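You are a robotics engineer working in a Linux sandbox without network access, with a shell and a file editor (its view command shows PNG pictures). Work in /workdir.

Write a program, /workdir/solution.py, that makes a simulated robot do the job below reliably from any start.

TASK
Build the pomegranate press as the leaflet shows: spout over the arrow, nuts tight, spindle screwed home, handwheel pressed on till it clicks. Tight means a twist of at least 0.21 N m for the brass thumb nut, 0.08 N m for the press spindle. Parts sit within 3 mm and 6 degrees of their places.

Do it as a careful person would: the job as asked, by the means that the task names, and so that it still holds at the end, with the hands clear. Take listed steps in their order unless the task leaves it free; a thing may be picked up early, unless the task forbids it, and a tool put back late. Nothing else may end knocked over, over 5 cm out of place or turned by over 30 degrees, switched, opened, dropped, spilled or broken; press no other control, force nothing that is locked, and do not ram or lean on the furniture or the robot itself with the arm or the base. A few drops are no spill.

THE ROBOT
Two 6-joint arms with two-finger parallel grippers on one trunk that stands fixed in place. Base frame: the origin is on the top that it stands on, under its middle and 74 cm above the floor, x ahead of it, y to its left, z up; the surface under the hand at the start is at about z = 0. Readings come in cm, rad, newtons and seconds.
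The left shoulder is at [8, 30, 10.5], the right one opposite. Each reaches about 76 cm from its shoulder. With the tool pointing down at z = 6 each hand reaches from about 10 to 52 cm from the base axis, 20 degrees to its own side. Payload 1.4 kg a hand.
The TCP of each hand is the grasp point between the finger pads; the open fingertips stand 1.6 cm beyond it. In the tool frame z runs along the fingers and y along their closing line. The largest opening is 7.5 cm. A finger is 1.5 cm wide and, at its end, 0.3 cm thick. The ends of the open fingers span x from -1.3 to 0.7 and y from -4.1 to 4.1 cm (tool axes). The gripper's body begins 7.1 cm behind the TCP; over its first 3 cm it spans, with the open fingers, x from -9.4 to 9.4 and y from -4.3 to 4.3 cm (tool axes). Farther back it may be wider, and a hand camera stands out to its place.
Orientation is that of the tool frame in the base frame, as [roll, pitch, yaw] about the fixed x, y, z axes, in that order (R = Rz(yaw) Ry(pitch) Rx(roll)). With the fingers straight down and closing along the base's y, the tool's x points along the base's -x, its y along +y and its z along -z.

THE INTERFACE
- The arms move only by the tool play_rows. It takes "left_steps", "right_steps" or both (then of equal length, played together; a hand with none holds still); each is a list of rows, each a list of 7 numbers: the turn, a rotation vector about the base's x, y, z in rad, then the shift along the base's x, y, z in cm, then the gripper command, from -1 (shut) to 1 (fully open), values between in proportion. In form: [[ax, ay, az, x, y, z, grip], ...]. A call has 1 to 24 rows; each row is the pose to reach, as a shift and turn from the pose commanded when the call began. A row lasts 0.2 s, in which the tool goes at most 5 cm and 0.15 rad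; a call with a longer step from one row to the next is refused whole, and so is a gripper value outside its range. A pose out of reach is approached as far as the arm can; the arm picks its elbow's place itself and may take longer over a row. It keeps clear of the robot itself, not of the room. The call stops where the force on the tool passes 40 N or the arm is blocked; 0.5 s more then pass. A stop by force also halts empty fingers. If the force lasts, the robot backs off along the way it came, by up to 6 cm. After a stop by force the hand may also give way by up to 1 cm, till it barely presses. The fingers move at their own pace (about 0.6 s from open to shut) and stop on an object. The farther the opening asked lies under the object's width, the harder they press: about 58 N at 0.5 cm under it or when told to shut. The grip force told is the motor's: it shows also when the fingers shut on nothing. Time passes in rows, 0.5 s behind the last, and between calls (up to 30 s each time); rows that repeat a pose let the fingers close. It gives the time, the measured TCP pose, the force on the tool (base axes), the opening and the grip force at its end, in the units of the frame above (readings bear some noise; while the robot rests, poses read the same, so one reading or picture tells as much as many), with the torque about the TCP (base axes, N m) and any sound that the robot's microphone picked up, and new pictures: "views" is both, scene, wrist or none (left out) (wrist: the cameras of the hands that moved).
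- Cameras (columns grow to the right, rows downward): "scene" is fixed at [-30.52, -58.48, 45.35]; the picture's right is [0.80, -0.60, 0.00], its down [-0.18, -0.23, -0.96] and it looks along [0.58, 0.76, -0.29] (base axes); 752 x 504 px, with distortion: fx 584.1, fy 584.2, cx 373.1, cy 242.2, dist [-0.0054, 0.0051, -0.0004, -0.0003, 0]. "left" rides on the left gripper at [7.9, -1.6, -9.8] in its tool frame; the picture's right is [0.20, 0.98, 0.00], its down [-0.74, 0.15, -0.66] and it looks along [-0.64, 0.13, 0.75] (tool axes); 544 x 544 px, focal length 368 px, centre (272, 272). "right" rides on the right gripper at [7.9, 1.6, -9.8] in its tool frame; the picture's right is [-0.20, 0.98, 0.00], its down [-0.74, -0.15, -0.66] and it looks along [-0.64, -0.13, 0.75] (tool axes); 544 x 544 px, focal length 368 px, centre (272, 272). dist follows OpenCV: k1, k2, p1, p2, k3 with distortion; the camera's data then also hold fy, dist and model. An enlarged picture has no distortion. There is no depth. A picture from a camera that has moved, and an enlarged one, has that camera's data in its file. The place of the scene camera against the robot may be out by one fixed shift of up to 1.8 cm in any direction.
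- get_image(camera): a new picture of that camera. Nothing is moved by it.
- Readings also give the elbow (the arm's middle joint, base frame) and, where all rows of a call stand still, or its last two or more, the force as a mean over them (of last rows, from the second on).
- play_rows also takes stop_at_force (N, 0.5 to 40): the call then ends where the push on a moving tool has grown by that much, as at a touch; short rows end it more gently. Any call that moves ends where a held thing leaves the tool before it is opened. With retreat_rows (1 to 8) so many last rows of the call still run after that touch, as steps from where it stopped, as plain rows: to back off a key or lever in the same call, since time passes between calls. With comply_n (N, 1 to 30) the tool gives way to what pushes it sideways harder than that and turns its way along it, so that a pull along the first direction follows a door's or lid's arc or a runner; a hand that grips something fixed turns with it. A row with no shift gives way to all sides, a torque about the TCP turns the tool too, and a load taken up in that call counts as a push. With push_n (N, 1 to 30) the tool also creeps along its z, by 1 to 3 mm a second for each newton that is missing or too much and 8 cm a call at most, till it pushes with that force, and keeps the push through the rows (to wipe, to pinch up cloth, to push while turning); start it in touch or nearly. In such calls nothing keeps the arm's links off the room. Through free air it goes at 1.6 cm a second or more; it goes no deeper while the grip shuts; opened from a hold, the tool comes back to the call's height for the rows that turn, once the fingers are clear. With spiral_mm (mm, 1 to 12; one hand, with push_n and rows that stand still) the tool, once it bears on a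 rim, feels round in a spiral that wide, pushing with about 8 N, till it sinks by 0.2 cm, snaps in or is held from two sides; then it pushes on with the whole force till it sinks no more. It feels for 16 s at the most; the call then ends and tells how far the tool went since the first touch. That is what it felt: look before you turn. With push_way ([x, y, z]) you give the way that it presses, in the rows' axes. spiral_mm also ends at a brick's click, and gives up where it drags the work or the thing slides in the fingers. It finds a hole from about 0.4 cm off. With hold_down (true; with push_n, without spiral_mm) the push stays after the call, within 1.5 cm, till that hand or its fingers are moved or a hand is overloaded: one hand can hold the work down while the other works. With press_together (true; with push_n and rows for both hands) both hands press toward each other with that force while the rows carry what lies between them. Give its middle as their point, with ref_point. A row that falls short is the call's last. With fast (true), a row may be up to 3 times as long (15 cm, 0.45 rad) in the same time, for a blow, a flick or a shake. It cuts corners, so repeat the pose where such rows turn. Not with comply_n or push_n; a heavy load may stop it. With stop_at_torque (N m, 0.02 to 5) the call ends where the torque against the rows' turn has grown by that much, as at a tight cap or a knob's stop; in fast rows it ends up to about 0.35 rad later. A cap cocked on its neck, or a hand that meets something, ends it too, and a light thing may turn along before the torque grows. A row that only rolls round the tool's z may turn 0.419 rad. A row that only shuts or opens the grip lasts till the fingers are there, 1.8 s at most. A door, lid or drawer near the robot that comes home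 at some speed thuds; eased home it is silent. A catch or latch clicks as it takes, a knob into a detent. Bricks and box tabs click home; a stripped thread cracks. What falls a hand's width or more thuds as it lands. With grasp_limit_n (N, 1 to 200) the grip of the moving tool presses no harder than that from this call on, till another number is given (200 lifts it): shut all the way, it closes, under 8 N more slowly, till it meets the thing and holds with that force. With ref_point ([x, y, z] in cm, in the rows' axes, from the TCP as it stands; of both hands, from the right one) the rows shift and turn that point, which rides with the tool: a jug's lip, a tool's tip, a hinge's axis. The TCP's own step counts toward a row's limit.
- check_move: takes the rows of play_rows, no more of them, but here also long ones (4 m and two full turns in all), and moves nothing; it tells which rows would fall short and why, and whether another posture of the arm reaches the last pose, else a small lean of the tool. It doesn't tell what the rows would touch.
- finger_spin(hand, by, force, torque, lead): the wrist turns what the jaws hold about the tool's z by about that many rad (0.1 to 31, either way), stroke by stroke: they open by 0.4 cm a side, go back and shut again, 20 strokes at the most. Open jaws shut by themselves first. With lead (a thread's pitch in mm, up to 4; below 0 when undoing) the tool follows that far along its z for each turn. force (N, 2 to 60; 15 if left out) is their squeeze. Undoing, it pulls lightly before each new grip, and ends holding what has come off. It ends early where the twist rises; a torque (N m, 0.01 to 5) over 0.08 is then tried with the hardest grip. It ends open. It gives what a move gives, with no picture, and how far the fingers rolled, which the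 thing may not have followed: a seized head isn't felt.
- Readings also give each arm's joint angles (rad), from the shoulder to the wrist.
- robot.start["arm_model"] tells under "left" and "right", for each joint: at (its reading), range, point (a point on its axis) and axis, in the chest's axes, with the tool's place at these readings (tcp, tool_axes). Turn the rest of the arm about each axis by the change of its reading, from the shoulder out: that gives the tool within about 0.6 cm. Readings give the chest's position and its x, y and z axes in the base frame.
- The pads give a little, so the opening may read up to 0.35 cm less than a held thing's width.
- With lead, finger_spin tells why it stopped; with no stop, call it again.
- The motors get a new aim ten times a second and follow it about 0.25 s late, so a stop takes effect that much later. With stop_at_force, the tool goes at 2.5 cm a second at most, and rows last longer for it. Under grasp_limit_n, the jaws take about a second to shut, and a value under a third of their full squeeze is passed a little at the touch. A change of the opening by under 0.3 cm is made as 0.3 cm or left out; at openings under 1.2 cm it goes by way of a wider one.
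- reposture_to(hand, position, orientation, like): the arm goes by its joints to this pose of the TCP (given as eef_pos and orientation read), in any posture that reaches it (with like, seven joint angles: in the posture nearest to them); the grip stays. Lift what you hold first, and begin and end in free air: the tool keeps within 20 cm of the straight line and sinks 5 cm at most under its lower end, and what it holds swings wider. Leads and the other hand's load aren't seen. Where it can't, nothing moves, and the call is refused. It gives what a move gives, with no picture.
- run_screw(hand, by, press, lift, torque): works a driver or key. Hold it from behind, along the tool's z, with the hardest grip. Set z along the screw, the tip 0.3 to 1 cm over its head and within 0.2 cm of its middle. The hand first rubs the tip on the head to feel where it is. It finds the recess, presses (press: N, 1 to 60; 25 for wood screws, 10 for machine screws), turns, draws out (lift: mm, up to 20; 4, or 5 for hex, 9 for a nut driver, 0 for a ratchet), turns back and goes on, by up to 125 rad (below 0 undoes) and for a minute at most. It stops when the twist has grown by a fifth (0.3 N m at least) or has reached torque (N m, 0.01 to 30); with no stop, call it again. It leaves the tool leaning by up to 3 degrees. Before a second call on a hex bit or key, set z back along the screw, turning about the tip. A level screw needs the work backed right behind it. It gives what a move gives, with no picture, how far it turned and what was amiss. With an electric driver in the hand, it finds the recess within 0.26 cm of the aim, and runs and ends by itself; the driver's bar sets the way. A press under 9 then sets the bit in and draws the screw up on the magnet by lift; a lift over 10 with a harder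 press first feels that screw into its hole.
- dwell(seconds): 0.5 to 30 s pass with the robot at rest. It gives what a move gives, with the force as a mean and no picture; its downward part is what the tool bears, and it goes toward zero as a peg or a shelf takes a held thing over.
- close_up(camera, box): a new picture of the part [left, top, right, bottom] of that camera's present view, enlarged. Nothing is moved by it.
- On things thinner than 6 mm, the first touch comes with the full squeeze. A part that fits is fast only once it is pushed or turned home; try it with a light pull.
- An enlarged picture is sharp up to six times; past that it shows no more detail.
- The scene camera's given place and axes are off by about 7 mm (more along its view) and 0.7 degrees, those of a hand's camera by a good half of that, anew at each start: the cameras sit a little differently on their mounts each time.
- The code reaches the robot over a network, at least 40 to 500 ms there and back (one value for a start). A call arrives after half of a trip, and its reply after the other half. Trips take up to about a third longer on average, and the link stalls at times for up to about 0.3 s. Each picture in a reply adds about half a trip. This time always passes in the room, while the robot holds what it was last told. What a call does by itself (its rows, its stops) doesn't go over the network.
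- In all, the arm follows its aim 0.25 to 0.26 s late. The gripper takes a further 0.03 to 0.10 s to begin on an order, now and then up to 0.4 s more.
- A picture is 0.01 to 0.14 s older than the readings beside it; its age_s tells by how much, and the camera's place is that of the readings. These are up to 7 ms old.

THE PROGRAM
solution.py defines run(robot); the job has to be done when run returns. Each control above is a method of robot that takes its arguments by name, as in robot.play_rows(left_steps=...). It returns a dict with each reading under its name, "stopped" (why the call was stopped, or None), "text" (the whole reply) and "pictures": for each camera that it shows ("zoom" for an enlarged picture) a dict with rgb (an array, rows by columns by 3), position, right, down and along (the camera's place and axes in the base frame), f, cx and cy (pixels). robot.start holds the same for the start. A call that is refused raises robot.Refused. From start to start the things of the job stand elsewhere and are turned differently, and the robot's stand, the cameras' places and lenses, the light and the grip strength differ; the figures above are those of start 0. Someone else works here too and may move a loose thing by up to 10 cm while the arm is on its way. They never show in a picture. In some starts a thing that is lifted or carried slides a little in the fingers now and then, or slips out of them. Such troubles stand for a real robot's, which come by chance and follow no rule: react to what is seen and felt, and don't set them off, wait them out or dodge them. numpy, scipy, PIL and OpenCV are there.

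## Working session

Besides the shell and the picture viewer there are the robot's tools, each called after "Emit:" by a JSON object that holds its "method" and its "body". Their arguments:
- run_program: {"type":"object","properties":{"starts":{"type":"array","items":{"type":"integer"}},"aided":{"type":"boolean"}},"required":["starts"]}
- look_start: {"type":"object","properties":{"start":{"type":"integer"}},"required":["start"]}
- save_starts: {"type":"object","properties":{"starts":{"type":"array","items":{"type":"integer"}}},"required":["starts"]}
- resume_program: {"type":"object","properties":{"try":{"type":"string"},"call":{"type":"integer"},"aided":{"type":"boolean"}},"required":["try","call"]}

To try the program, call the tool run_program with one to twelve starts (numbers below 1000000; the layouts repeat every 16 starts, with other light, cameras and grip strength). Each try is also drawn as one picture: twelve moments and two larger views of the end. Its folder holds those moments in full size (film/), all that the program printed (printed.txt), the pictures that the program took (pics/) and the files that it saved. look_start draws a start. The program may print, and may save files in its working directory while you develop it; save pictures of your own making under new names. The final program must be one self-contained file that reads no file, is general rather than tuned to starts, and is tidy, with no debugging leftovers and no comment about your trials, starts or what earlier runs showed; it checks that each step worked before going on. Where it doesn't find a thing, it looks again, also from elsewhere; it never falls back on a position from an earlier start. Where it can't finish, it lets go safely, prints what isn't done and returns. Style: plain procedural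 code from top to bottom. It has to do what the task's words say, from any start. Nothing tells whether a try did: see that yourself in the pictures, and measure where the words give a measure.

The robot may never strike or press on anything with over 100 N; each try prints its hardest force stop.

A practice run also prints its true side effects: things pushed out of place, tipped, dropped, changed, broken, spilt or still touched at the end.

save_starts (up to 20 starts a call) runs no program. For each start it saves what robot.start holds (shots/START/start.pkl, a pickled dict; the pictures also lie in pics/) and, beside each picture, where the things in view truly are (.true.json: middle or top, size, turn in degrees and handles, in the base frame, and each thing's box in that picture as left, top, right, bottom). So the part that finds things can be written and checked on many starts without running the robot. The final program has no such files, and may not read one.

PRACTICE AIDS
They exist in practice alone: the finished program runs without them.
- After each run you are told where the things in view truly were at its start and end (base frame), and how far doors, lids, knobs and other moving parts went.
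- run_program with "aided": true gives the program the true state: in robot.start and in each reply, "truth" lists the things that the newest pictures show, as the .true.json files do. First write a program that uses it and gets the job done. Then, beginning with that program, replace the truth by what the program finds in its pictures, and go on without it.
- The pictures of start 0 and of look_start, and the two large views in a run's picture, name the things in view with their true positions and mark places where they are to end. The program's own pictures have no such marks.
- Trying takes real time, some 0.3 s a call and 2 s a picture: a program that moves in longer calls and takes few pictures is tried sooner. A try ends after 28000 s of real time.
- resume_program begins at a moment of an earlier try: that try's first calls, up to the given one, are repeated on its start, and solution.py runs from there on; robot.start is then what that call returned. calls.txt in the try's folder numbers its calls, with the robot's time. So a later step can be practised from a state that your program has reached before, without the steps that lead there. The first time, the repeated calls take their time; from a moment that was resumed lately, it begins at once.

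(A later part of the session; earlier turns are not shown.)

```bash
cd /workdir; wc -l src/*; cat src/7_handling*
```

```text
   294 src/1_geometry.py
   136 src/2_parts.py
   126 src/3_state.py
   388 src/4_vision.py
   300 src/5_motion.py
   131 src/6_survey.py
   602 src/7_handling.py
   245 src/8_assembly.py
  2222 total


# ---------------------------------------------------------------- planning a move

PLAY = 0.28     # the least gap between an open finger and the part


def grasp_costs(side, thing, pose, grasps, rise):
    """What it costs to hold a thing at this pose, for each grasp and each turn that leaves the thing alike.

    The cost is infinite where the hand cannot come straight down there from rise above, and higher near
    tool poses that have failed.
    """
    kind, (widths, costs) = KINDS[thing["kind"]], np.transpose([grasp[1:] for grasp in grasps])
    tools = pose @ kind["alike"] @ np.array([grasp[0] for grasp in grasps])[:, None]
    joints = joints_for(side, shift(z=np.array([0, 1.5, rise / 2 + 0.75, rise]))[:, None, None] @ tools)
    room = joint_room(joints).min(0)
    least = -0.15 if thing["hand"] or thing["kind"] == "washer" else 0.12
    gaps = np.where(room > (0 if thing["hand"] else 0.054), 3.0, least)
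    for width in set(widths):
        for level in joints:
            open_ = (gaps > least) & (widths == width)[:, None]
            if open_.any():
                gaps[open_] = np.minimum(gaps[open_], clearance(side, level[open_], width + 2 * PLAY, None, [thing]))
                if not thing["hand"]:
                    own = gaps_to(kind["solids"], pose, *arm_balls(side, level[open_], width + 2 * PLAY))
                    gaps[open_] = np.minimum(gaps[open_], own + 3 * own.clip(0))
    reach = norm(pose[:2, 3] - [6, 30 * SIDES[side]])
    costs = costs[:, None] + 0.25 / (gaps + 0.1).clip(0.03) + 0.05 / room.clip(0.01) + 0.3 * (reach / 45) ** 2
    for tool, weight in ARMS[side]["shunned"]:
        costs = costs + weight * np.exp(-np.square((tools - tool) * [1, 1, 1, 0.25]).sum((-1, -2)) / 0.15)
    costs = np.where(gaps > least, costs, np.inf)
    if thing["kind"] == "stave" and rise > 3.5:         # if need be, it passes low between its neighbours
        costs = np.minimum(costs, grasp_costs(side, thing, pose, grasps, 3.5) + 4)
    if rise > 1.5 and pose is thing["pose"] and not np.isfinite(costs).any():
        costs = grasp_costs(side, thing, shift(z=0.2) @ pose, grasps, 1.5) + 4      # it may be seen a little too low
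    return costs


def goal_costs(side, thing, goal, grasps):
    """As grasp_costs, for a thing's place in the press."""
    fitting = FITTINGS[thing["kind"]]
    costs = grasp_costs(side, thing, goal @ shift(z=fitting["drop"]), grasps, fitting["rise"])
    if fitting["guided"]:           # the camera tells the aim best when it looks from above
        costs += 3 * (1 - unit((np.array([grasp[0] for grasp in grasps]) @ MOUNT[side])[:, None, :3, 3])[..., 2]) ** 2
    for lean, cost in ((12, 2), (16, 3), (20, 7)) if thing["kind"] == "bar" else ():      # its holes let it go on leaning
        for leaning in goal @ turn(0, np.array([lean, -lean]) * DEG):
            costs = np.minimum(costs, grasp_costs(side, thing, leaning, grasps, fitting["rise"]) + cost)
    return costs


def reach_to(pose):
    """How far a pose is from the nearer shoulder."""
    return min(norm(pose[:2, 3] - [6, 30 * sign]) for sign in SIDES.values())


def free_spots(thing):
    """Roomy spots of the table among the kit's parts: near the thing, before each arm and between the arms."""
    spots = np.array(round_the_base(range(-32, 35, 2), range(-16, 19, 2))) + [0, 0, 1]
    size = np.array([KINDS[thing["kind"]]["radius"] + 2])
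    room = np.min([gaps_to(solids, at, spots[:, None], size) for solids, at in obstacles([thing])], 0)
    room += np.min([norm(spots[:, :2] - [6, 30 * sign], axis=1) - 22 for sign in SIDES.values()], 0).clip(max=0)
    wishes = (pose_of(thing)[:2, 3], pose_of(thing)[:2, 3] - [16, 0], (34, 30), (34, 0), (34, -30))
    return spots[np.unique([np.argmax(room - 0.2 * norm(spots[:, :2] - wish, axis=1)) for wish in wishes])]


def stopovers(thing):
    """Poses in which a thing could be put down."""
    kind, poses = KINDS[thing["kind"]], []
    rests = [rest for rest in kind["rests"][thing["kind"] == "spindle":] if thing["kind"] != "plunger" or rest[2, 2] > 0.9]
    for place in free_spots(thing):
        for rest in rests:
            yaws = 1 if kind["folds"] > 4 and abs(rest[2, 2]) > 0.9 else 8 // min(kind["folds"], 2) * (1 + (kind["folds"] > 4))
            for yaw in np.arange(yaws) * 45 * DEG:
                pose = shift(*place[:2]) @ turn(2, yaw) @ shift(*-carry(rest, kind["middle"][None])[0, :2]) @ rest
                centres = carry(pose, kind["balls"][None, :, :3])
                if min(gaps_to(solids, at, centres, kind["balls"][:, 3]) for solids, at in obstacles([thing])) > 0.6:
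                    poses.append(pose)
    return poses


def taking_costs(thing):
    """The costs of taking a thing where it lies, for each hand."""
    grasps, rise = GRASPS[thing["kind"]], FITTINGS[thing["kind"]]["lift"]
    return np.array([grasp_costs(side, thing, thing["pose"], grasps, rise) for side in SIDES])


def guard_refuses(side, tool):
    """Whether the robot would keep the hand from a tool pose close to its shoulder; such a pose is shunned from then on."""
    arm, out = ARMS[side], tool[:3, 3] * [1, 1, 0] - [6, 30 * SIDES[side], 0]
    aims = joints_for(side, np.array([shift(z=3), shift(*-0.3 * unit(out) - [0, 0, 0.4])]) @ tool) + arm["lead"][:, 0]
    if norm(out) > 30 or not np.isfinite(aims).all():
        return False
    way = np.vstack([np.linspace(arm["joints"], PARKED, 6)[1:], np.linspace(PARKED, aims[0], 12)[1:], aims[1]])
    answer = WORLD["robot"].check_move(**{side + "_steps": rows_to(side, forward(side, way))})["text"]
    note("guard", answer[:150])  #DBG
    if "the arm would meet" in answer:
        arm["shunned"].append((tool, 20))
    return "the arm would meet" in answer


def giving_costs(thing, goal):
    return np.array([goal_costs(side, thing, goal, GRASPS[thing["kind"]]).min(1) for side in SIDES])


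def plan(thing, goal, patience=12):
    """Chooses the hand, the grasp and the thing's turn for it, and a stopover if one grasp won't do.

    Without a goal the thing is only to be put aside.
    """
    grasps, rise, taking = GRASPS[thing["kind"]], FITTINGS[thing["kind"]]["lift"], taking_costs(thing)
    if not np.isfinite(taking).any():
        raise Trouble("the hand cannot get at the " + thing["kind"])
    options = [(np.full(taking.shape, np.inf), None)]
    if goal is not None:
        giving = giving_costs(thing, goal)
        options = [(taking + giving[..., None], None)]
    if goal is None or options[0][0].min() > taking.min() + giving.min() + 3:
        for stop in stopovers(thing):
            there = np.array([grasp_costs(side, thing, stop, grasps, rise).min(1) for side in SIDES])
            options.append((taking + there[..., None] + ((reach_to(stop) / 42) ** 4 if goal is None else (there + giving).min()), stop))
    costs, stop = min(options, key=lambda option: option[0].min())
    if not np.isfinite(costs).any():
        raise Trouble("no grasp takes the " + thing["kind"] + " to its place")
    side, grasp, alike = np.unravel_index(np.argmin(costs), costs.shape)
    note("plan", thing["kind"], side, costs.min(), taking.min(), "grasp", untwist(grasps[grasp][0] @ DOWN), stop is not None and stop[:3, 3])  #DBG
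    side, grasp, alike = list(SIDES)[side], grasps[grasp], KINDS[thing["kind"]]["alike"][alike]
    costs = goal_costs(side, thing, goal, [grasp]) if stop is None else grasp_costs(side, thing, stop, [grasp], rise)
    end = (goal if stop is None else stop) @ KINDS[thing["kind"]]["alike"][np.argmin(costs)]
    if patience and (guard_refuses(side, thing["pose"] @ alike @ grasp[0]) or guard_refuses(side, end @ grasp[0])):
        return plan(thing, goal, patience - 1)
    return side, grasp, alike, stop


def plan_grasp(thing):
    """The hand, the grasp and the thing's turn for it that suit best to hold it where it is."""
    costs = taking_costs(thing)
    if not np.isfinite(costs).any():
        raise Trouble("the hand cannot get at the " + thing["kind"])
    side, grasp, alike = np.unravel_index(np.argmin(costs), costs.shape)
    return list(SIDES)[side], GRASPS[thing["kind"]][grasp], KINDS[thing["kind"]]["alike"][alike]


def handiest(kind, goal):
    """Of the loose things of a kind, the one that is easiest to bring to the goal."""
    things = [thing for thing in THINGS if thing["kind"] == kind and not thing["placed"]]
    if not things:
        raise Trouble("the " + kind + " is not to be found")
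    if len(things) == 1:
        return things[0]
    giving = giving_costs(things[0], goal)[..., None]
    takings = [taking_costs(thing) if not thing["lost"] else np.inf * giving for thing in things]
    return things[np.argmin([min((taking + giving).min(), taking.min() + 50) for taking in takings])]


def filling_order(kind, anchor, places):
    """Sorts places so that the hand gets at each: the one that is easiest among all the others comes last."""
    thing, places, order = dict(kind=kind, hand=None, pose=None), list(places), []
    while places:
        costs = []
        for place in places:
            WORLD["keep_out"] = [piece for other in places if other is not place
                                 for piece in moved_by(KINDS[kind]["solids"], anchor["pose"] @ other)]
            costs.append(giving_costs(thing, anchor["pose"] @ place).min())
        note("order", np.array(costs))  #DBG
        order.insert(0, places.pop(np.argmin(costs)))
    WORLD["keep_out"] = []
    return order


def headroom(side, tool, opening, load, least):
    """The lowest height over a tool pose, from least on, at which hand and load are well clear."""
    heights = np.arange(least, least + 12, 0.5)
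    joints = joints_for(side, shift(z=heights) @ tool)
    count = max(1, np.argmin(np.r_[joint_room(joints) > 0.03, False]))
    gaps = clearance(side, np.nan_to_num(joints[:count]), opening, load)
    count = np.argmin(np.r_[gaps > min(gaps[0], 0.3) - 0.15, False])
    return heights[np.argmax(gaps[:count].clip(max=1.6) - 0.05 * heights[:count])]


def widest_opening(side, thing, tool, width, most):
    """The widest opening, with a play of at most so much, that leaves the fingers room on their other side too."""
    joints = joints_for(side, shift(z=np.array([0, 1.0, 2.5])) @ tool)
    joints, kind = joints[joint_room(joints) > -0.1], KINDS[thing["kind"]]

    def room(play):
        own = gaps_to(kind["solids"], pose_of(thing) if not thing["hand"] else tool @ thing["pose"],
                      *arm_balls(side, joints, width + 2 * play))
        return np.minimum(own, clearance(side, joints, width + 2 * play, None, [thing])).min(initial=3) + 0.2 * play

    return width + 2 * max(np.arange(0.2, most + 0.01, 0.05), key=room)


# ---------------------------------------------------------------- taking and giving

def relabel(thing, alike):
    """Describes a thing by another of its frames that leave it alike."""
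    tie(thing, thing["pose"] @ alike, adjoint(inv(alike)) @ own_rates(thing["first"]), thing["hand"])


def slip(thing, scale):
    """Covariance of a held thing's sliding and turning between the pads."""
    rates = adjoint(inv(thing["pose"])) * np.array([0, 2 * DEG, 0, 0.1, 0, 0.1]) * scale
    return rates @ rates.T


def square_up(thing, kept):
    """The pads keep a held thing square between them: only a share of its skew is kept."""
    keep, frame = np.array([kept, 1, kept, 1, kept, 1]), adjoint(inv(thing["pose"]))
    pose = twist(untwist(thing["pose"] @ thing["grasp"]) * keep) @ inv(thing["grasp"])
    tie(thing, pose, frame * keep @ inv(frame) @ own_rates(thing["first"]), thing["hand"])
    loosen(thing, frame * (1 - keep ** 2) * np.repeat([0.6 * DEG, 0.025], 3) ** 2 @ frame.T)


def has_load(side):
    """Whether the hand still holds a thing; one that has slipped out counts as lost."""
    arm, thing = ARMS[side], ARMS[side]["load"]
    if thing and arm["opening"] < thing["width"] - min(0.6, 0.75 * thing["width"]):
        arm["load"] = None
        thing.update(pose=pose_of(thing), hand=None, lost=True)
    return arm["load"] is not None


def watch_load(side):
    """Takes a picture and follows the held thing, even if it has slid; raises if the fingers are empty."""
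    thing = ARMS[side]["load"]
    if not has_load(side):
        raise Trouble("the " + thing["kind"] + " has slipped out of the fingers")
    square_up(thing, 0.6)
    shot = observe(side, thing, slip(thing, 0.25))
    return shot["there"] or fit_thing(shot, thing, slip(thing, 5) + spread_of(thing["pose"], 1, 1, 0.05, 0.05))


def come_down_on(side, thing, grasp, alike):
    """Brings the open fingers round a thing, correcting by pictures."""
    relabel(thing, alike)
    offset, width, _ = grasp
    ARMS[side]["shunned"].append((thing["pose"] @ offset, 1.5))
    opening = widest_opening(side, thing, thing["pose"] @ offset, width, 1.0)
    height = headroom(side, thing["pose"] @ offset, opening, None, 3.0)
    travel(side, joints_for(side, leaned(side, shift(z=height) @ thing["pose"] @ offset)), opening)
    if not observe(side, thing, spread_of(thing["pose"], 0.3, 3, 0.2, 0.02))["there"]:
        thing["doubt"] = True
        raise Trouble("the " + thing["kind"] + " is not where it was")
    for height in [lower for lower in (4.0, 2.0) if lower < height - 0.9]:
        settle(side, leaned(side, shift(z=height) @ thing["pose"] @ offset), 0.2)
        observe(side, thing)
    settle(side, leaned(side, shift(z=height - 0.3) @ thing["pose"] @ offset), 0.1)
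    lead = ARMS[side]["lead"]
    settle(side, thing["pose"] @ offset, 0.12, 0.7)
    if norm((tool_at(side) - thing["pose"] @ offset)[:3, 3]) > 0.6:
        ARMS[side]["lead"] = lead
        lift_clear(side)
        raise Trouble("something keeps the hand from the " + thing["kind"])
    observe(side, thing)
    settle(side, thing["pose"] @ offset, 0.12, 0.7)
    note("before grip", untwist(inv(tool_at(side)) @ thing["pose"] @ offset))  #DBG


def pick(side, thing, grasp, alike):
    """Grips a thing and lifts it."""
    offset, width, _ = grasp
    come_down_on(side, thing, grasp, alike)
    grip(side, thing, grasp)
    glide(side, leaned(side, shift(z=2.2) @ tool_at(side)), 0.6, touch=True)
    fade_wobble(side, 0.8)
    ARMS[side]["lead_cov"][:, 0, 0] += (0.3 * DEG) ** 2
    watch_load(side)
    note("in hand", untwist(thing["pose"] @ offset), ARMS[side]["opening"])  #DBG
    glide(side, leaned(side, shift(z=headroom(side, tool_at(side), width, load_of(side), 0.5)) @ tool_at(side)))


def grip(side, thing, grasp):
    """Shuts the fingers on a thing, which may nudge it and its neighbours."""
    offset, width, _ = grasp
    frame = inv(tool_at(side)) @ thing["pose"]
    rates = own_rates(thing["first"]) - adjoint(inv(frame)) @ hand_rates(side, ARMS[side]["joints"])
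    if not width - min(0.6, 0.75 * width) < set_grip(side, 0) < width + 0.5:
< truncated lines 289-332 >
...ing, goal):
    """The thing's twist from its goal, in the goal's frame."""
    errors = untwist(inv(goal) @ pose_of(thing) @ KINDS[thing["kind"]]["alike"])
    error = errors[np.argmin(norm(errors[:, :3], axis=1))]
    return error * [1, 1, KINDS[thing["kind"]]["folds"] != ROUND, 1, 1, 1]


def is_aside(thing, goal):
    """Whether a held thing has slid off to the side of its goal."""
    return norm(error_of(thing, goal)[3:5]) > 0.5


def line_up(side, anchor, offset, within):
    """Brings the held thing to a pose against the anchor, looking and correcting till it is that near."""
    thing = ARMS[side]["load"]
    for _ in range(3):
        settle(side, tool_for(side, anchor["pose"] @ offset), within, 0.8, thing["pose"][:3, 3])
        if not watch_load(side) and thing["misses"] > 7:
            raise Trouble("the " + thing["kind"] + " is not to be seen between the fingers")
        error = error_of(thing, tool_for(side, anchor["pose"] @ offset) @ thing["pose"])
        note("line up", error[:3] / DEG, error[3:], true_near(thing))  #DBG
        if norm(error[3:5]) < 1.3 * within and abs(error[5]) < 0.2 and norm(error[:3]) < 1.5 * DEG:
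            break


def come_over(side, anchor, offset, costs, entry):
    """Carries the held thing to just over its place; gives the place in the turn that suits the hand."""
    thing = ARMS[side]["load"]
    if not np.isfinite(costs).any():
        raise Trouble("the " + thing["kind"] + " sits badly in the hand")
    offset = offset @ KINDS[thing["kind"]]["alike"][np.argmin(costs)]
    height = headroom(side, anchor["pose"] @ offset @ inv(thing["pose"]), thing["width"], load_of(side), entry + 1.2)
    travel(side, joints_for(side, tool_for(side, anchor["pose"] @ shift(z=height) @ offset)))
    watch_load(side)
    line_up(side, anchor, shift(z=height) @ offset, 0.15)
    line_up(side, anchor, shift(z=entry + 0.35) @ offset, 0.07)
    return offset


def sink(side, anchor, offset, depth):
    """Lowers the held thing to its place and aims depth beyond it; gives how high it has stayed."""
    thing = ARMS[side]["load"]
    glide(side, tool_for(side, anchor["pose"] @ shift(z=-depth) @ offset), 0.3, touch=True)
    error = error_of(thing, anchor["pose"] @ offset)
    note("sink", depth, error[:3] / DEG, error[3:], true_near(thing), last_reading(side))  #DBG
    return error[5]


def feel_round(side, anchor, offset, radius):
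    """Presses the held thing lightly on the rim that it bears on and circles outward; gives how high it has stayed."""
    thing, parts = ARMS[side]["load"], np.linspace(0, 1, 44)
    height = error_of(thing, anchor["pose"] @ offset)[5]
    tool = tool_for(side, anchor["pose"] @ shift(z=height - 0.5) @ offset)
    radii, angles = radius * np.minimum(parts * 1.2 + 0.1, (1 - parts) * 8).clip(max=1), parts * 8 * np.pi
    moves = shift(radii * np.cos(angles), radii * np.sin(angles)) @ turn(2, 2 * DEG * np.sin(0.7 * angles) * (parts < 0.9))
    play(side, joints_for(side, tool @ thing["pose"] @ moves @ inv(thing["pose"])))
    error = error_of(thing, anchor["pose"] @ offset)
    note("feel", radius, error[:3] / DEG, error[3:], true_near(thing))  #DBG
    return error[5]


def spiral_in(side, anchor, offset):
    """Lets the robot's own search find the hole from the rim; gives how high the held thing has stayed."""
    thing = ARMS[side]["load"]
    send_rows(side, [ARMS[side]["command"]] * 2, push_n=3, push_way=[0, 0, -1], spiral_mm=6)
    resync(side)
    error = error_of(thing, anchor["pose"] @ offset)
    note("spiral", error[:3] / DEG, error[3:], true_near(thing), last_reading(side))  #DBG
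    return error[5]


def is_on_both_posts(side, seat):
    """Whether the posts are well into the held bar, so that it slides home when it is let go."""
    seen = watch_load(side)
    error = error_of(ARMS[side]["load"], seat)
    note("both posts", seen, error[:3] / DEG, error[3:])  #DBG
    return seen and error[5] + 12 * abs(error[1]) < 2.8 and norm(error[3:5]) < 0.4


def insert(side, anchor, offset):
    """Lowers the held thing as far as it goes by itself, feeling for the way in where it bears on a rim.

    A picture tells the aim worst along the line of sight, so further attempts begin farther off and nearer.
    """
    thing = ARMS[side]["load"]
    fitting = FITTINGS[thing["kind"]]
    offset, entry, guided = shift(z=fitting["drop"]) @ offset, fitting["entry"] - fitting["drop"], fitting["guided"]
    mouth = max(entry - 0.7, 0)
    sight = unit((inv(anchor["pose"]) @ tool_at(side) @ MOUNT[side])[:3, 2] * [1, 1, 0]) * guided
    for attempt, (radius, farther) in enumerate(((0.25, 0), (0.35, 0.25), (0.5, -0.25), (0.5, 0))):
        aim = shift(*farther * sight) @ offset
        if attempt:
            jostle(0.5, 0.1)
            loosen(thing, slip(thing, 1))
            glide(side, leaned(side, shift(z=entry + 0.5 - error_of(thing, anchor["pose"] @ aim)[5]) @ tool_at(side)), 0.6, touch=True)
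            line_up(side, anchor, shift(z=entry + 0.35) @ aim, 0.07)
        height = sink(side, anchor, shift(z=mouth) @ aim, 0.1) + mouth
        if height > mouth + 0.3:
            height = spiral_in(side, anchor, aim) if guided else feel_round(side, anchor, aim, radius)
        if mouth + 0.45 > height > 0 and not is_aside(thing, anchor["pose"] @ aim):
            height = sink(side, anchor, aim, 0.3)
            if height > 0.2 and thing["kind"] == "bar" and is_on_both_posts(side, anchor["pose"] @ aim):
                sink(side, anchor, shift(z=error_of(thing, anchor["pose"] @ aim)[5]) @ aim, 0)
                return
            if height > 0.2 and not guided:
                height = min(feel_round(side, anchor, aim, radius), sink(side, anchor, aim, 0.5))
        if height < 0.42 and not is_aside(thing, anchor["pose"] @ aim):
            if sink(side, anchor, shift(z=height) @ aim, 0) < 0.4:
                return
    raise Trouble("the " + thing["kind"] + " does not go into its place")


def drawing_room(side, thing, ways):
    """For ways to draw a wheel by its rim: the tool poses from its middle, the pulls, and the least gaps on the way."""
    short, length, bearing, heading, pitch, roll = ways.T
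    out = turn(2, np.arctan2(thing["pose"][1, 3] - 30 * SIDES[side], thing["pose"][0, 3] - 6) + bearing * DEG)
    holds = (out @ shift(-short, 0, 0.6) @ turn(2, (heading - bearing) * DEG) @ turn(1, -pitch * DEG) @ DOWN
             @ turn(2, roll * DEG) @ shift(z=-1.5))
    pulls, balls, gaps = -length[:, None] * out[:, :3, 0], KINDS[thing["kind"]]["balls"], np.ones(len(ways))
    for part, height in ((0, 0.6), (1, 0.6), (0.5, 0.6), (0, 2), (1, 3)):
        joints = joints_for(side, shift(*(thing["pose"][:3, 3] + part * pulls + [0, 0, height]).T) @ holds)
        gaps[(joint_room(joints) < 0.02) | (gaps < -2.5)] = -np.inf
        left = np.isfinite(gaps)
        if left.any():
            centres = carry(thing["pose"], balls[:, :3]) + part * pulls[left, None]
            gaps[left] = np.min([gaps[left], clearance(side, joints[left], 0.0, None, [thing])] + [
                gaps_to(solids, at, centres, balls[:, 3]) - 0.3 for solids, at in obstacles([thing])], 0)
    return holds, pulls, gaps


def plan_drawing(side, thing):
    """Narrows down on the roomiest way to draw a wheel nearer."""
    low, high, random = np.array([2.0, 3, -70, -40, 35, -115]), np.array([3.1, 9, 70, 40, 70, 115]), WORLD["random"]
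    ways = random.uniform(low, high, (8000, 6))
    for spread in (0.08, 0.05, 0.03, 0.02, 0):
        holds, pulls, gaps = drawing_room(side, thing, ways)
        best = np.argsort(0.5 * ways[:, 0] - 0.02 * ways[:, 1] * np.cos(ways[:, 2] * DEG) - 0.01 * ways[:, 3] - gaps)[:40]
        ways = (ways[best].repeat(20, 0) + random.normal(0, spread * (high - low), (800, 6))).clip(low, high)
    note("draw plan", ways[0], gaps[best[0]])  #DBG
    if gaps[best[0]] < -1.3:
        raise Trouble("the hand cannot get at the " + thing["kind"])
    return holds[best[0]], shift(*pulls[best[0]])


def draw_near(thing):
    """Draws a wheel that lies beyond any grasp toward the nearer arm."""
    side = "left" if thing["pose"][1, 3] > 0 else "right"
    hold, pull = plan_drawing(side, thing)
    travel(side, joints_for(side, pull @ shift(*thing["pose"][:3, 3] + [0, 0, 3]) @ hold), 0)
    if not observe(side, thing, spread_of(thing["pose"], 0.3, 3, 0.2, 0.02))["there"]:
        raise Trouble("the " + thing["kind"] + " is not where it was")
    for _ in range(2):
        glide(side, shift(*thing["pose"][:3, 3] + [0, 0, 1.6]) @ hold, 0.7)
        observe(side, thing)
    tool = shift(*thing["pose"][:3, 3] - [0, 0, 0.5]) @ hold
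    note("draw", tool[:3, 3], pull[:3, 3], ARMS[side]["joints"], true_near(thing))  #DBG
    glide(side, tool, 0.5, touch=True)
    glide(side, pull @ tool, 0.6, touch=True)
    glide(side, shift(z=5) @ pull @ tool, touch=True)
    thing.update(pose=pull @ thing["pose"], lost=True)


# ---------------------------------------------------------------- screwing and pressing

def turning_grasp(thing):
    """The hand, the grasp and the thing's turn for it that allow the longest stroke."""
    grasps = [(offset, width + 1.5, cost) for offset, width, cost in GRASPS[thing["kind"]]]
    costs = np.array([grasp_costs(side, thing, thing["pose"], grasps, 2.0) for side in SIDES])
    going, steps = np.isfinite(costs), np.ones(costs.shape)
    for step in range(1, 12):
        going = going & np.isfinite(np.roll(costs, step, -1)) & np.isfinite(np.roll(costs, -step, -1))
        steps += going
    if not np.isfinite(costs).any():
        raise Trouble("the hand cannot get at the " + thing["kind"])
    side, grasp, alike = np.unravel_index(np.argmin(0.3 * costs + 20 / steps.clip(max=6)), costs.shape)
    note("turning", side, untwist(grasps[grasp][0] @ DOWN), steps[side, grasp, alike])  #DBG
    return list(SIDES)[side], GRASPS[thing["kind"]][grasp], KINDS[thing["kind"]]["alike"][alike]


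def turning_room(side, thing, offset, opening):
    """The angles about a thing's axis between which the open hand can swing, clockwise from the first."""
    angles = np.arange(-36, 37) * 5 * DEG
    joints = joints_for(side, thing["pose"] @ shift(z=0.3) @ turn(2, angles) @ offset)
    gaps = clearance(side, np.nan_to_num(joints), opening, None, [thing])
    free = (joint_room(joints) > 0.06) & (gaps > min(gaps[36] - 0.15, 0.8))
    ends = np.flatnonzero(np.diff(np.r_[False, free, False])).reshape(-1, 2) - [0, 1]
    if not len(ends):
        raise Trouble("the hand has no room to turn the " + thing["kind"])
    last, first = angles[ends[np.argmin(np.abs(ends.mean(1) - 36) - np.diff(ends)[:, 0] / 2)]]
    return first, max(last, first - 165 * DEG)


def angle_round(side, thing, offset):
    """How far the hand has gone round a thing's axis."""
    frame = inv(thing["pose"]) @ tool_at(side) @ inv(offset)
    return np.arctan2(frame[1, 0], frame[0, 0])


def swing(side, thing, offset, end, heights, step=0.13, **options):
    """Takes the hand round a thing's axis to an angle, passing through these heights over its grasp."""
    start = angle_round(side, thing, offset)
    count = int(abs(end - start) / step) + 2
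    speed = np.minimum(np.minimum(np.arange(count) + 1, np.arange(count)[::-1] + 1), 2.0)
    parts = np.cumsum(speed) / speed.sum()
    heights = np.interp(parts, np.linspace(0, 1, len(heights)), heights)
    tools = thing["pose"] @ shift(z=heights) @ turn(2, start + (end - start) * parts) @ offset
    return play(side, joints_for(side, tools), **options)["stopped"]


def stroke(side, thing, grasp, torque, firmly):
    """Swings back, looks, grips a threaded thing and turns it clockwise till the twist has risen to torque.

    Gives the angle that it was turned by, and whether the twist has ended the stroke.
    """
    offset, width, _ = grasp
    set_grip(side, width + 2.4)
    if ARMS[side]["astray"]:
        resync(side)
    first, last = turning_room(side, thing, offset, width + 2.4)
    swing(side, thing, offset, first, (0.1, 0.25, 0.25, 0))
    if not observe(side, thing, spread_of(thing["pose"], 0.3, 0, 0.02, 0.08))["there"] and thing["misses"] > 2:
        thing["doubt"] = True
        raise Trouble("the " + thing["kind"] + " is not to be seen between the fingers")
    settle(side, leaned(side, thing["pose"] @ turn(2, first) @ offset), 0.2, 0.7)
    if abs(set_grip(side, 0, grasp_limit_n=200 if firmly else 20) - width) > 0.5:
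        raise Trouble("the fingers have not got the " + thing["kind"])
    start, lead = angle_round(side, thing, offset), THREADS[thing["kind"]]["pitch"] / (2 * np.pi)
    stopped = swing(side, thing, offset, last, (-0.15, -0.15 - lead * (start - last)), 0.04 if firmly else 0.13,
                    stop_at_torque=torque)
    turned = start - angle_round(side, thing, offset)
    thing["pose"] = thing["pose"] @ shift(z=-lead * turned)
    note("stroke", LOG[-1]["r"].get("t"), thing["pose"][2, 3], "room", first / DEG, last / DEG, "turned", turned / DEG, stopped, true_near(thing), last_reading(side))  #DBG
    return turned, "torque" in str(stopped)


def let_go(side, thing, width):
    """Opens the fingers round a thing that is fixed to the press, and lifts the hand clear."""
    if ARMS[side]["astray"]:
        resync(side)
    set_grip(side, width + 2.4, grasp_limit_n=200)
    jostle(0.3, 0.05)
    observe(side, thing, spread_of(thing["pose"], 0.3, 0, 0.02, 0.1))
    lift_clear(side)


def tighten(thing):
    """Screws a thing down in light strokes, till two firm ones in a row no longer turn it; gives the hand."""
    side, grasp, alike = turning_grasp(thing)
    come_down_on(side, thing, grasp, alike)
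    firmly, stuck = False, 0
    try:
        for _ in range(36):
            turned, stopped = stroke(side, thing, grasp, THREADS[thing["kind"]]["twist"] if firmly else 0.13, firmly)
            stuck = stuck + 1 if firmly and stopped and turned < 15 * DEG else 0
            firmly = stopped
            if stuck == 2:
                return side
        raise Trouble("the " + thing["kind"] + " does not get tight")
    finally:
        let_go(side, thing, grasp[1])


def has_clicked():
    return "snap" in WORLD["heard"] or "click" in WORLD["heard"]


def press_down(thing):
    """Grips a thing and presses it down harder and harder till it clicks; gives the hand."""
    side, grasp, alike = plan_grasp(thing)
    come_down_on(side, thing, grasp, alike)
    try:
        if abs(set_grip(side, 0) - grasp[1]) > 0.5:
            raise Trouble("the fingers have not got the " + thing["kind"])
        for force in (10, 16, 21, 26, 30, 30):
            if not has_clicked():
                send_rows(side, [ARMS[side]["command"]] * 10, push_n=force, push_way=[0, 0, -1], **({} if thing.get("pressed", 0) % 2 else dict(comply_n=3)))
                note("push", force, last_reading(side))  #DBG
    finally:
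        thing["pressed"] = thing.get("pressed", 0) + 1  #DBG
        let_go(side, thing, grasp[1])
    return side
```

```bash
cd /workdir; cat src/8_assembly*
```

```text
# ---------------------------------------------------------------- the steps

KIT = dict(pan=1, floor=1, stave=8, hoop=1, plunger=1, bar=1, washer=2, nut=2, spindle=1, wheel=1)
TRIES = 8


def locate(thing):
    """Finds a thing that is lost or in doubt: where it was, then near there, then all over the table."""
    kind = thing["kind"]
    if not thing["lost"] and (not thing.pop("doubt", False) or confirm(thing)):
        return
    WORLD["decoys"], thing["strayed"] = [], True
    as_before = shift(*-thing["pose"][:2, 3]) @ thing["pose"]
    if thing["pose"][:3, 3].any() and inspect(thing, rests_of(kind, True) + [as_before], 12):
        return
    for slant in (0, 25):
        if search([thing], round_the_base((36, 18, 0, -18, -36), (-14, 2, 18)), 32, slant, True):
            return
    raise Trouble("the " + kind + " is not to be found")


def check_press():
    """Looks from two sides where the press stands now."""
    base = things_of("base")[0]
    for spin, flat in ((3, 0.5), (8, 2)):
        jostle(spin, flat)
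        sightings = 0
        for side in close_looks(base, 20, (25, 10, 35)):
            base["misses"] = 1
            observe(side)
            sightings += base["misses"] == 0
            note("press", sightings, base["pose"][:3, 3], np.arctan2(base["pose"][1, 0], base["pose"][0, 0]) / DEG)  #DBG
            if sightings == 2:
                return
    raise Trouble("the press is not where it was")


def set_down(side, pose):
    """Puts the held thing down on the table."""
    thing, base = ARMS[side]["load"], things_of("base")[0]
    costs = grasp_costs(side, thing, pose, held_grasp(thing), FITTINGS[thing["kind"]]["lift"])[0]
    offset = come_over(side, base, inv(base["pose"]) @ pose, costs, 0.5)
    sink(side, base, offset, 0.2)
    release(side, base, offset)
    thing["doubt"] = not observe(side, thing)["there"]


def held_grasp(thing):
    return [(inv(thing["pose"]), thing["width"], 0)]


def get_rid_of_load(side):
    """Puts what a hand still holds down at the best free spot."""
    thing = ARMS[side]["load"]
    if thing:
        set_grip(side, 0)
    if not has_load(side):
        return
    if clearance(side, ARMS[side]["joints"], thing["width"], load_of(side))[0] < 1:
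        lift_clear(side)
    stops = stopovers(thing)
    costs = [grasp_costs(side, thing, stop, held_grasp(thing), FITTINGS[thing["kind"]]["lift"]).min() for stop in stops]
    if not np.isfinite(costs).any():
        raise Trouble("there is no room to put the " + thing["kind"] + " down")
    set_down(side, stops[np.argmin(costs)])


def get_in_reach(thing):
    locate(thing)
    for _ in range(6):
        if thing["kind"] == "wheel" and not np.isfinite(taking_costs(thing)).any():
            draw_near(thing)
            locate(thing)


def move_aside(thing):
    get_in_reach(thing)
    side, grasp, alike, stop = plan(thing, None)
    pick(side, thing, grasp, alike)
    set_down(side, stop)


def neighbours(thing, gap):
    """The nuts and spindles that lie within this gap of a thing."""
    return [other for other in things_of("nut") + things_of("spindle") if other is not thing and not other["placed"]
            and gaps_to(KINDS[thing["kind"]]["solids"], thing["pose"], carry(other["pose"], KINDS[other["kind"]]["balls"][None, :, :3]),
                        KINDS[other["kind"]]["balls"][:, 3])[0] < gap]


def bring(thing, anchor, offset):
    """Takes a thing to just over its place, with a new grip on the way if need be; gives the hand and the place."""
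    for other in neighbours(thing, 0.4):
        if middle_of(other["kind"], other["pose"])[2] > middle_of(thing["kind"], thing["pose"])[2] + 1.2:
            move_aside(other)
    for _ in range(4):
        get_in_reach(thing)
        side, grasp, alike, stop = plan(thing, anchor["pose"] @ offset)
        pick(side, thing, grasp, alike)
        if stop is None:
            costs = goal_costs(side, thing, anchor["pose"] @ offset, held_grasp(thing))[0]
            return side, come_over(side, anchor, offset, costs, FITTINGS[thing["kind"]]["entry"])
        set_down(side, stop)
    raise Trouble("no grasp takes the " + thing["kind"] + " to its place")


def check_place(side, thing, anchor, offset):
    """Checks in a picture that a thing sits in its place; for the pan's spout it takes a view from farther off."""
    if not (observe(side, thing)["there"] and thing["kind"] != "pan" or confirm(thing)):
        thing["lost"] = True
        raise Trouble("the " + thing["kind"] + " is not to be seen in its place")
    error = error_of(thing, anchor["pose"] @ offset)
    note("RESULT", thing["kind"], error[:3] / DEG, error[3:], true_near(thing), true_near(anchor))  #DBG
    if norm(error[3:]) > FITTINGS[thing["kind"]]["within"] or norm(error[:3]) > (4 if thing["kind"] == "pan" else 5) * DEG:
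        raise Trouble("the " + thing["kind"] + " does not sit in its place")


def set_in(thing, anchor, offset):
    """Sets a part into its place."""
    side, offset = bring(thing, anchor, offset)
    insert(side, anchor, offset)
    release(side, anchor, offset)
    check_place(side, thing, anchor, offset)


def put_on(thing, anchor, seat, way):
    """Sets a part on its thread or pin, this way short of its seat, unless it is on there already."""
    locate(thing)
    error = error_of(thing, anchor["pose"] @ seat)
    if norm(error[3:5]) > 0.6 or abs(error[5] - way / 2) > way / 2 + 0.45:
        WORLD["heard"] = ""
        set_in(thing, anchor, shift(z=way) @ seat)
        dump("put on " + thing["kind"])  #DBG


def screw_on(thing, anchor, seat):
    put_on(thing, anchor, seat, THREADS[thing["kind"]]["way"])
    check_place(tighten(thing), thing, anchor, seat)


def press_on(thing, anchor, seat):
    put_on(thing, anchor, seat, 0.17)
    if not has_clicked():
        check_place(press_down(thing), thing, anchor, seat)
    if not has_clicked():
        raise Trouble("the " + thing["kind"] + " has not clicked")


def persist(step, thing, *more):
    """Does a step with a thing.  After a failure it frees the hands, looks for the thing anew and tries again."""
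    for tries_left in range(TRIES - 1, -1, -1):
        try:
            for side in SIDES:
                get_rid_of_load(side)
            if tries_left < TRIES - 1 or thing["kind"] == "bar" or things_of("base")[0]["misses"] > 1:
                check_press()
            return step(thing, *more)
        except (Trouble, ValueError, WORLD["robot"].Refused) as trouble:
            note("TROUBLE", trouble, true_near(thing), "" if isinstance(trouble, Trouble) else traceback.format_exc()[-700:])  #DBG
            dump("trouble")  #DBG
            if not tries_left:
                raise
            thing["doubt"] = True
            if tries_left % 2 == 0 and not thing["hand"] and thing["kind"] != "stave":
                thing["lost"] = True


def mount(step, kind, anchor, offset):
    """Fits a part of this kind to its place; gives the part."""
    for thing in things_of(kind):  #DBG
        if thing["placed"] and norm(error_of(thing, anchor["pose"] @ offset)[3:]) < 1.5:  #DBG
            return thing  #DBG
    thing = handiest(kind, anchor["pose"] @ offset)
    persist(step, thing, anchor, offset)
    thing["placed"] = True
    dump(thing["kind"])  #DBG
    return thing


def fetch_far_parts():
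    """Brings parts that lie very far off nearer, while the basket does not bar the way yet."""
    for thing in things_of("plunger") + things_of("wheel") + things_of("spindle") + things_of("nut"):
        if reach_to(thing["pose"]) > 62.5 and not thing["placed"]:
            try:
                persist(move_aside, thing)
            except Trouble as trouble:
                print("The", thing["kind"], "stays far off for now:", trouble)


def assemble(base):
    """The steps of the leaflet, in its order."""
    mount(set_in, "pan", base, shift(z=4.08))
    floor = mount(set_in, "floor", base, shift(z=4.47))
    fetch_far_parts()
    slots = [slot @ shift(z=0.4) for slot in SLOTS]
    slots = vacant("stave", floor, slots)  #DBG
    for slot in filling_order("stave", floor, slots):
        mount(set_in, "stave", floor, slot)
    mount(set_in, "hoop", floor, shift(z=6.4))
    mount(set_in, "plunger", floor, shift(z=1.82))
    bar = mount(set_in, "bar", base, shift(z=16))
    for post in POSTS:
        mount(set_in, "washer", base, post @ shift(z=17.65))
    for post in POSTS:
        mount(screw_on, "nut", base, post @ shift(z=17.98))
    spindle = mount(screw_on, "spindle", bar, shift(z=-1.28))
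    mount(press_on, "wheel", spindle, shift(z=6.05))


def lower_and_let_go(side):
    """Lowers the held thing straight down till it touches something, and opens the fingers there."""
    thing = ARMS[side]["load"]
    way = joints_for(side, shift(z=-np.arange(0, tool_at(side)[2, 3], 0.5)) @ tool_at(side))
    play(side, way[:max(1, np.argmin(np.r_[joint_room(way) > -0.02, False]))], stop_at_force=10)
    set_grip(side, thing["width"] + 1.5)
    ARMS[side]["load"] = None
    thing.update(pose=pose_of(thing), hand=None)
    lift_clear(side)


def clear_hands():
    """Puts down what the hands still hold and takes them away from the press."""
    for side in sorted(SIDES, key=lambda side: ARMS[side]["load"] is None):
        for attempt in range(4):
            try:
                if attempt > 1 and has_load(side):
                    lower_and_let_go(side)
                get_rid_of_load(side)
                park(side)
                break
            except (Trouble, ValueError, WORLD["robot"].Refused) as trouble:
                print("The", side, "hand is not clear yet:", trouble)


def run(robot):
    begin(robot)
    try:
        assemble(survey())
        print("The press is built.")
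    except (Trouble, ValueError, robot.Refused) as trouble:
        done = [thing["kind"] for thing in THINGS if thing["placed"]]
        print("Stopped, as {}. Not done: {}.".format(trouble, ", ".join(
            "{} x {}".format(count - done.count(kind), kind) for kind, count in KIT.items() if done.count(kind) < count)))
    clear_hands()
```

```bash
cd /workdir; sed -n 280,336p src/7_handling.py; cat src/6_survey.py
```

```text
        thing["doubt"] = True
        raise Trouble("the fingers have not got the " + thing["kind"])
    for other in THINGS:
        if not other["placed"] and not other["fixed"] and other["kind"] != "base" and norm(other["pose"] - thing["pose"], axis=0)[3] < 15:
            loosen(other, spread_of(other["pose"], 0.2, 0.5, 0.05, 0.01))
    tie(thing, frame, rates, side)
    thing.update(grasp=offset, width=width)
    square_up(thing, 0)
    loosen(thing, slip(thing, 0.6))
    ARMS[side]["load"] = thing


def release(side, anchor, offset):
    """Opens the fingers over a thing's place and lifts the hand clear."""
    thing = ARMS[side]["load"]
    opening = widest_opening(side, thing, tool_at(side), thing["width"], 0.7)
    set_grip(side, opening)
    ARMS[side]["load"] = None
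    jostle(0.15, 0.03)
    tie(thing, anchor["pose"] @ offset, adjoint(inv(offset)) @ own_rates(anchor["first"]))
    loosen(thing, spread_of(thing["pose"], 2, 3, 0.15, 0.15))
    lift_clear(side)


def leaned(side, pose, hold=np.eye(4)):
    """A pose, leaned by as little as brings it within the wrist's reach; hold carries it to the tool."""
    poses = pose @ np.array([turn(axis, sign * lean * DEG) for lean in np.arange(0, 20, 0.5) for axis in (0, 1) for sign in (1, -1)])
    return poses[np.argmax(joint_room(joints_for(side, poses @ hold)).clip(max=0.022))]


def tool_for(side, pose):
    """The tool pose that brings the held thing to a pose, or leans it there."""
    hold = inv(ARMS[side]["load"]["pose"])
    return leaned(side, pose, hold) @ hold


def lift_clear(side):
    """Lifts the hand straight up till it is clear of what it has been at."""
    height = headroom(side, tool_at(side), ARMS[side]["opening"], load_of(side), 2.0)
    glide(side, leaned(side, shift(z=height) @ tool_at(side)), 0.9, touch=True)


def error_of(thing, goal):
    """The thing's twist from its goal, in the goal's frame."""
    errors = untwist(inv(goal) @ pose_of(thing) @ KINDS[thing["kind"]]["alike"])
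    error = errors[np.argmin(norm(errors[:, :3], axis=1))]
    return error * [1, 1, KINDS[thing["kind"]]["folds"] != ROUND, 1, 1, 1]


def is_aside(thing, goal):
    """Whether a held thing has slid off to the side of its goal."""
    return norm(error_of(thing, goal)[3:5]) > 0.5


def line_up(side, anchor, offset, within):
    """Brings the held thing to a pose against the anchor, looking and correcting till it is that near."""
    thing = ARMS[side]["load"]


# ---------------------------------------------------------------- the survey

PARTS = ["full rack", "bar", "pan", "floor", "hoop", "full block", "plunger", "wheel", "nut", "nut", "spindle"]


def rests_of(kind, dropped=False):
    """The ways in which a kind of thing may lie, on the table or on top of other things."""
    rests = KINDS[kind]["rests"] if dropped or kind == "nut" else [KINDS[kind]["rests"][kind == "spindle"]]
    heights = (0, 1.75, 4.0, 4.3, 6.05) if dropped else (0, 1.75) if kind == "nut" else (0,)
    return [shift(z=height) @ rest for height in heights for rest in rests]


def close_looks(thing, distance, slants=(10, 25, 0)):
    """Brings a camera to one view after another of where a thing is thought to be, and yields its hand."""
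    place = middle_of(thing["kind"], thing["pose"])
    place[2] = min(place[2], thing["pose"][2, 3] + 4)
    shape = moved_by(KINDS[thing["kind"]]["solids"], thing["pose"])
    for slant in slants:
        WORLD["keep_out"] += shape
        try:
            side = look_at(place, distance + 1.2 * KINDS[thing["kind"]]["radius"], slant, thing["seen_from"])
        finally:
            del WORLD["keep_out"][-len(shape):]
        if side:
            thing["seen_from"] = unit((tool_at(side) @ MOUNT[side])[:3, 3] - place)
            yield side


def confirm(thing):
    """Looks from other sides whether a thing is about where it is thought to be."""
    return any(observe(side, thing, spread_of(thing["pose"], 2, 5, 0.3, 0.2))["there"]
               for side in close_looks(thing, 20, (25, 35)))


def inspect(thing, rests, within=4.0):
    """Finds a thing afresh from near by, about where it was thought to be; tells whether it is there."""
    place, before = middle_of(thing["kind"], thing["pose"]), thing["pose"]
    for side in close_looks(thing, 19 + within):
        thing["lost"] = True
        merit = detect(observe(side), thing, rests, place, within)
        if merit > 0.72 or merit and confirm(thing):
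            return True
        thing["pose"] = before
    thing["lost"] = True
    return False


def search(things, places, distance, slant=0.0, dropped=False):
    """Looks at one place after another till all the lost things are found; a find counts after a second look."""
    WORLD["decoys"] = []
    for place in places:
        if not any(thing["lost"] for thing in things):
            break
        side = look_at(np.r_[place[:2], 0.0], distance, slant)
        shot = side and observe(side)
        for thing in [thing for thing in things
                      if shot and thing["lost"] and detect(shot, thing, rests_of(thing["kind"], dropped))]:
            place = middle_of(thing["kind"], thing["pose"])
            if not (confirm(thing) if thing["kind"] == "base" else inspect(thing, rests_of(thing["kind"], dropped))):
                thing["lost"] = True
                WORLD["decoys"].append((thing["kind"], place))
    return not any(thing["lost"] for thing in things)


def missing(kind):
    thing = add_thing(kind, np.eye(4), np.zeros((6, 6)))
    thing["lost"] = True
    return thing


def round_the_base(across, ahead):
    """Places on the table in rows before and behind the base, as one winding way."""
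    places = [(x, y, 0) for k, y in enumerate(ahead) for x in across[::1 - 2 * (k % 2)]]
    return [place for place in carry(things_of("base")[0]["pose"], np.array(places, float))
            if min(norm(place[:2] - [6, 30 * sign]) for sign in SIDES.values()) > 10]


def find_base():
    """Finds the base and turns its frame so that -y is its front, where the arrow is."""
    base = missing("base")
    WORLD["keep_out"] = [slab(45, 130, 1, -5, 20, at=shift(50)), slab(10, 130, 1, -5, 30, at=shift(68))]
    if not search([base], [(x, y) for x in (35, 22, 48) for y in (25, 5, 50, -15, -40)], 44):
        raise Trouble("the base of the press is not to be found")
    if base["pose"][0, 1] < 0:
        tie(base, base["pose"] @ turn(2, np.pi), adjoint(turn(2, np.pi)) @ own_rates(base["first"]))
    return base


def find_leaflet(base):
    """The leaflet stands behind the base; how far aside is told by where the foot of its sheet shows white."""
    asides, votes = np.arange(-37, 37.1, 0.5), 0
    sheet = base["pose"] @ shift(y=22.6) @ turn(0, 61.5 * DEG)
    for place in round_the_base((22, -22), (17,)):
        side = look_at(place, 42)
        if side:
            shot = observe(side)
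            points = carry(inv(camera_of(shot)) @ sheet, np.array([(x, y, 0) for x in asides for y in (0.7, 1.5, 2.5, 3.5, 5)]))
            votes += (seen_by(shot, points) * (has_colour("leaflet", tints(shot, points)[0]) - 0.35)).reshape(-1, 5).sum(1)
    aside = asides[42 + np.argmax(np.convolve(votes, np.ones(85), "valid"))] if np.any(votes) else 0
    note("leaflet", aside)  #DBG
    return attach(base, "leaflet", shift(aside, 22.6), (0.5, 0.7, 0.8, 0.05))


def survey():
    """Lifts the hands and finds all the parts."""
    for side, sign in SIDES.items():
        take_shot(side)
        glide(side, pointing(36, 29.5 * sign, 29, 0, 32), 3.0)
        resync(side)
    base = find_base()
    scenery = [find_leaflet(base), attach(base, "housing", shift(51.6, 12.4), (0, 1, 0.7, 0.1))]
    attach(base, "wall", shift(y=42.3), (0, 0, 0, 0))["fixed"] = True
    WORLD["keep_out"] = [slab(45, 130, 1, -5, 10, at=shift(50))] + [
        piece for aside in (-1.5, 1.5) for piece in moved_by(KINDS["leaflet"]["solids"], scenery[0]["pose"] @ shift(aside))]
    parts = [missing(kind) for kind in PARTS]
    search(parts, round_the_base((22, -26), (16,)) + round_the_base((-24, 26), (-10,)), 42)
    for thing in scenery:
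        thing["fixed"] = True
    for ahead, slant in (((26, 10, -10), 0), ((32, 18, 2, -14), 20)):
        search(parts, round_the_base((38, 24, 8, -10, -24, -38), ahead), 32, slant, slant > 0)
    for holder, part, places, spreads in (("rack", "stave", RACK_PLACES, (1, 1, 0.06, 0.03)),
                                          ("block", "washer", BLOCK_PLACES, (0.5, 0, 0.1, 0.03))):
        for thing in things_of("full " + holder):
            thing["kind"] = holder
            for place in places:
                attach(thing, part, place, spreads)
    WORLD["keep_out"] = []
    listing(); dump("survey")  #DBG
    return base
```

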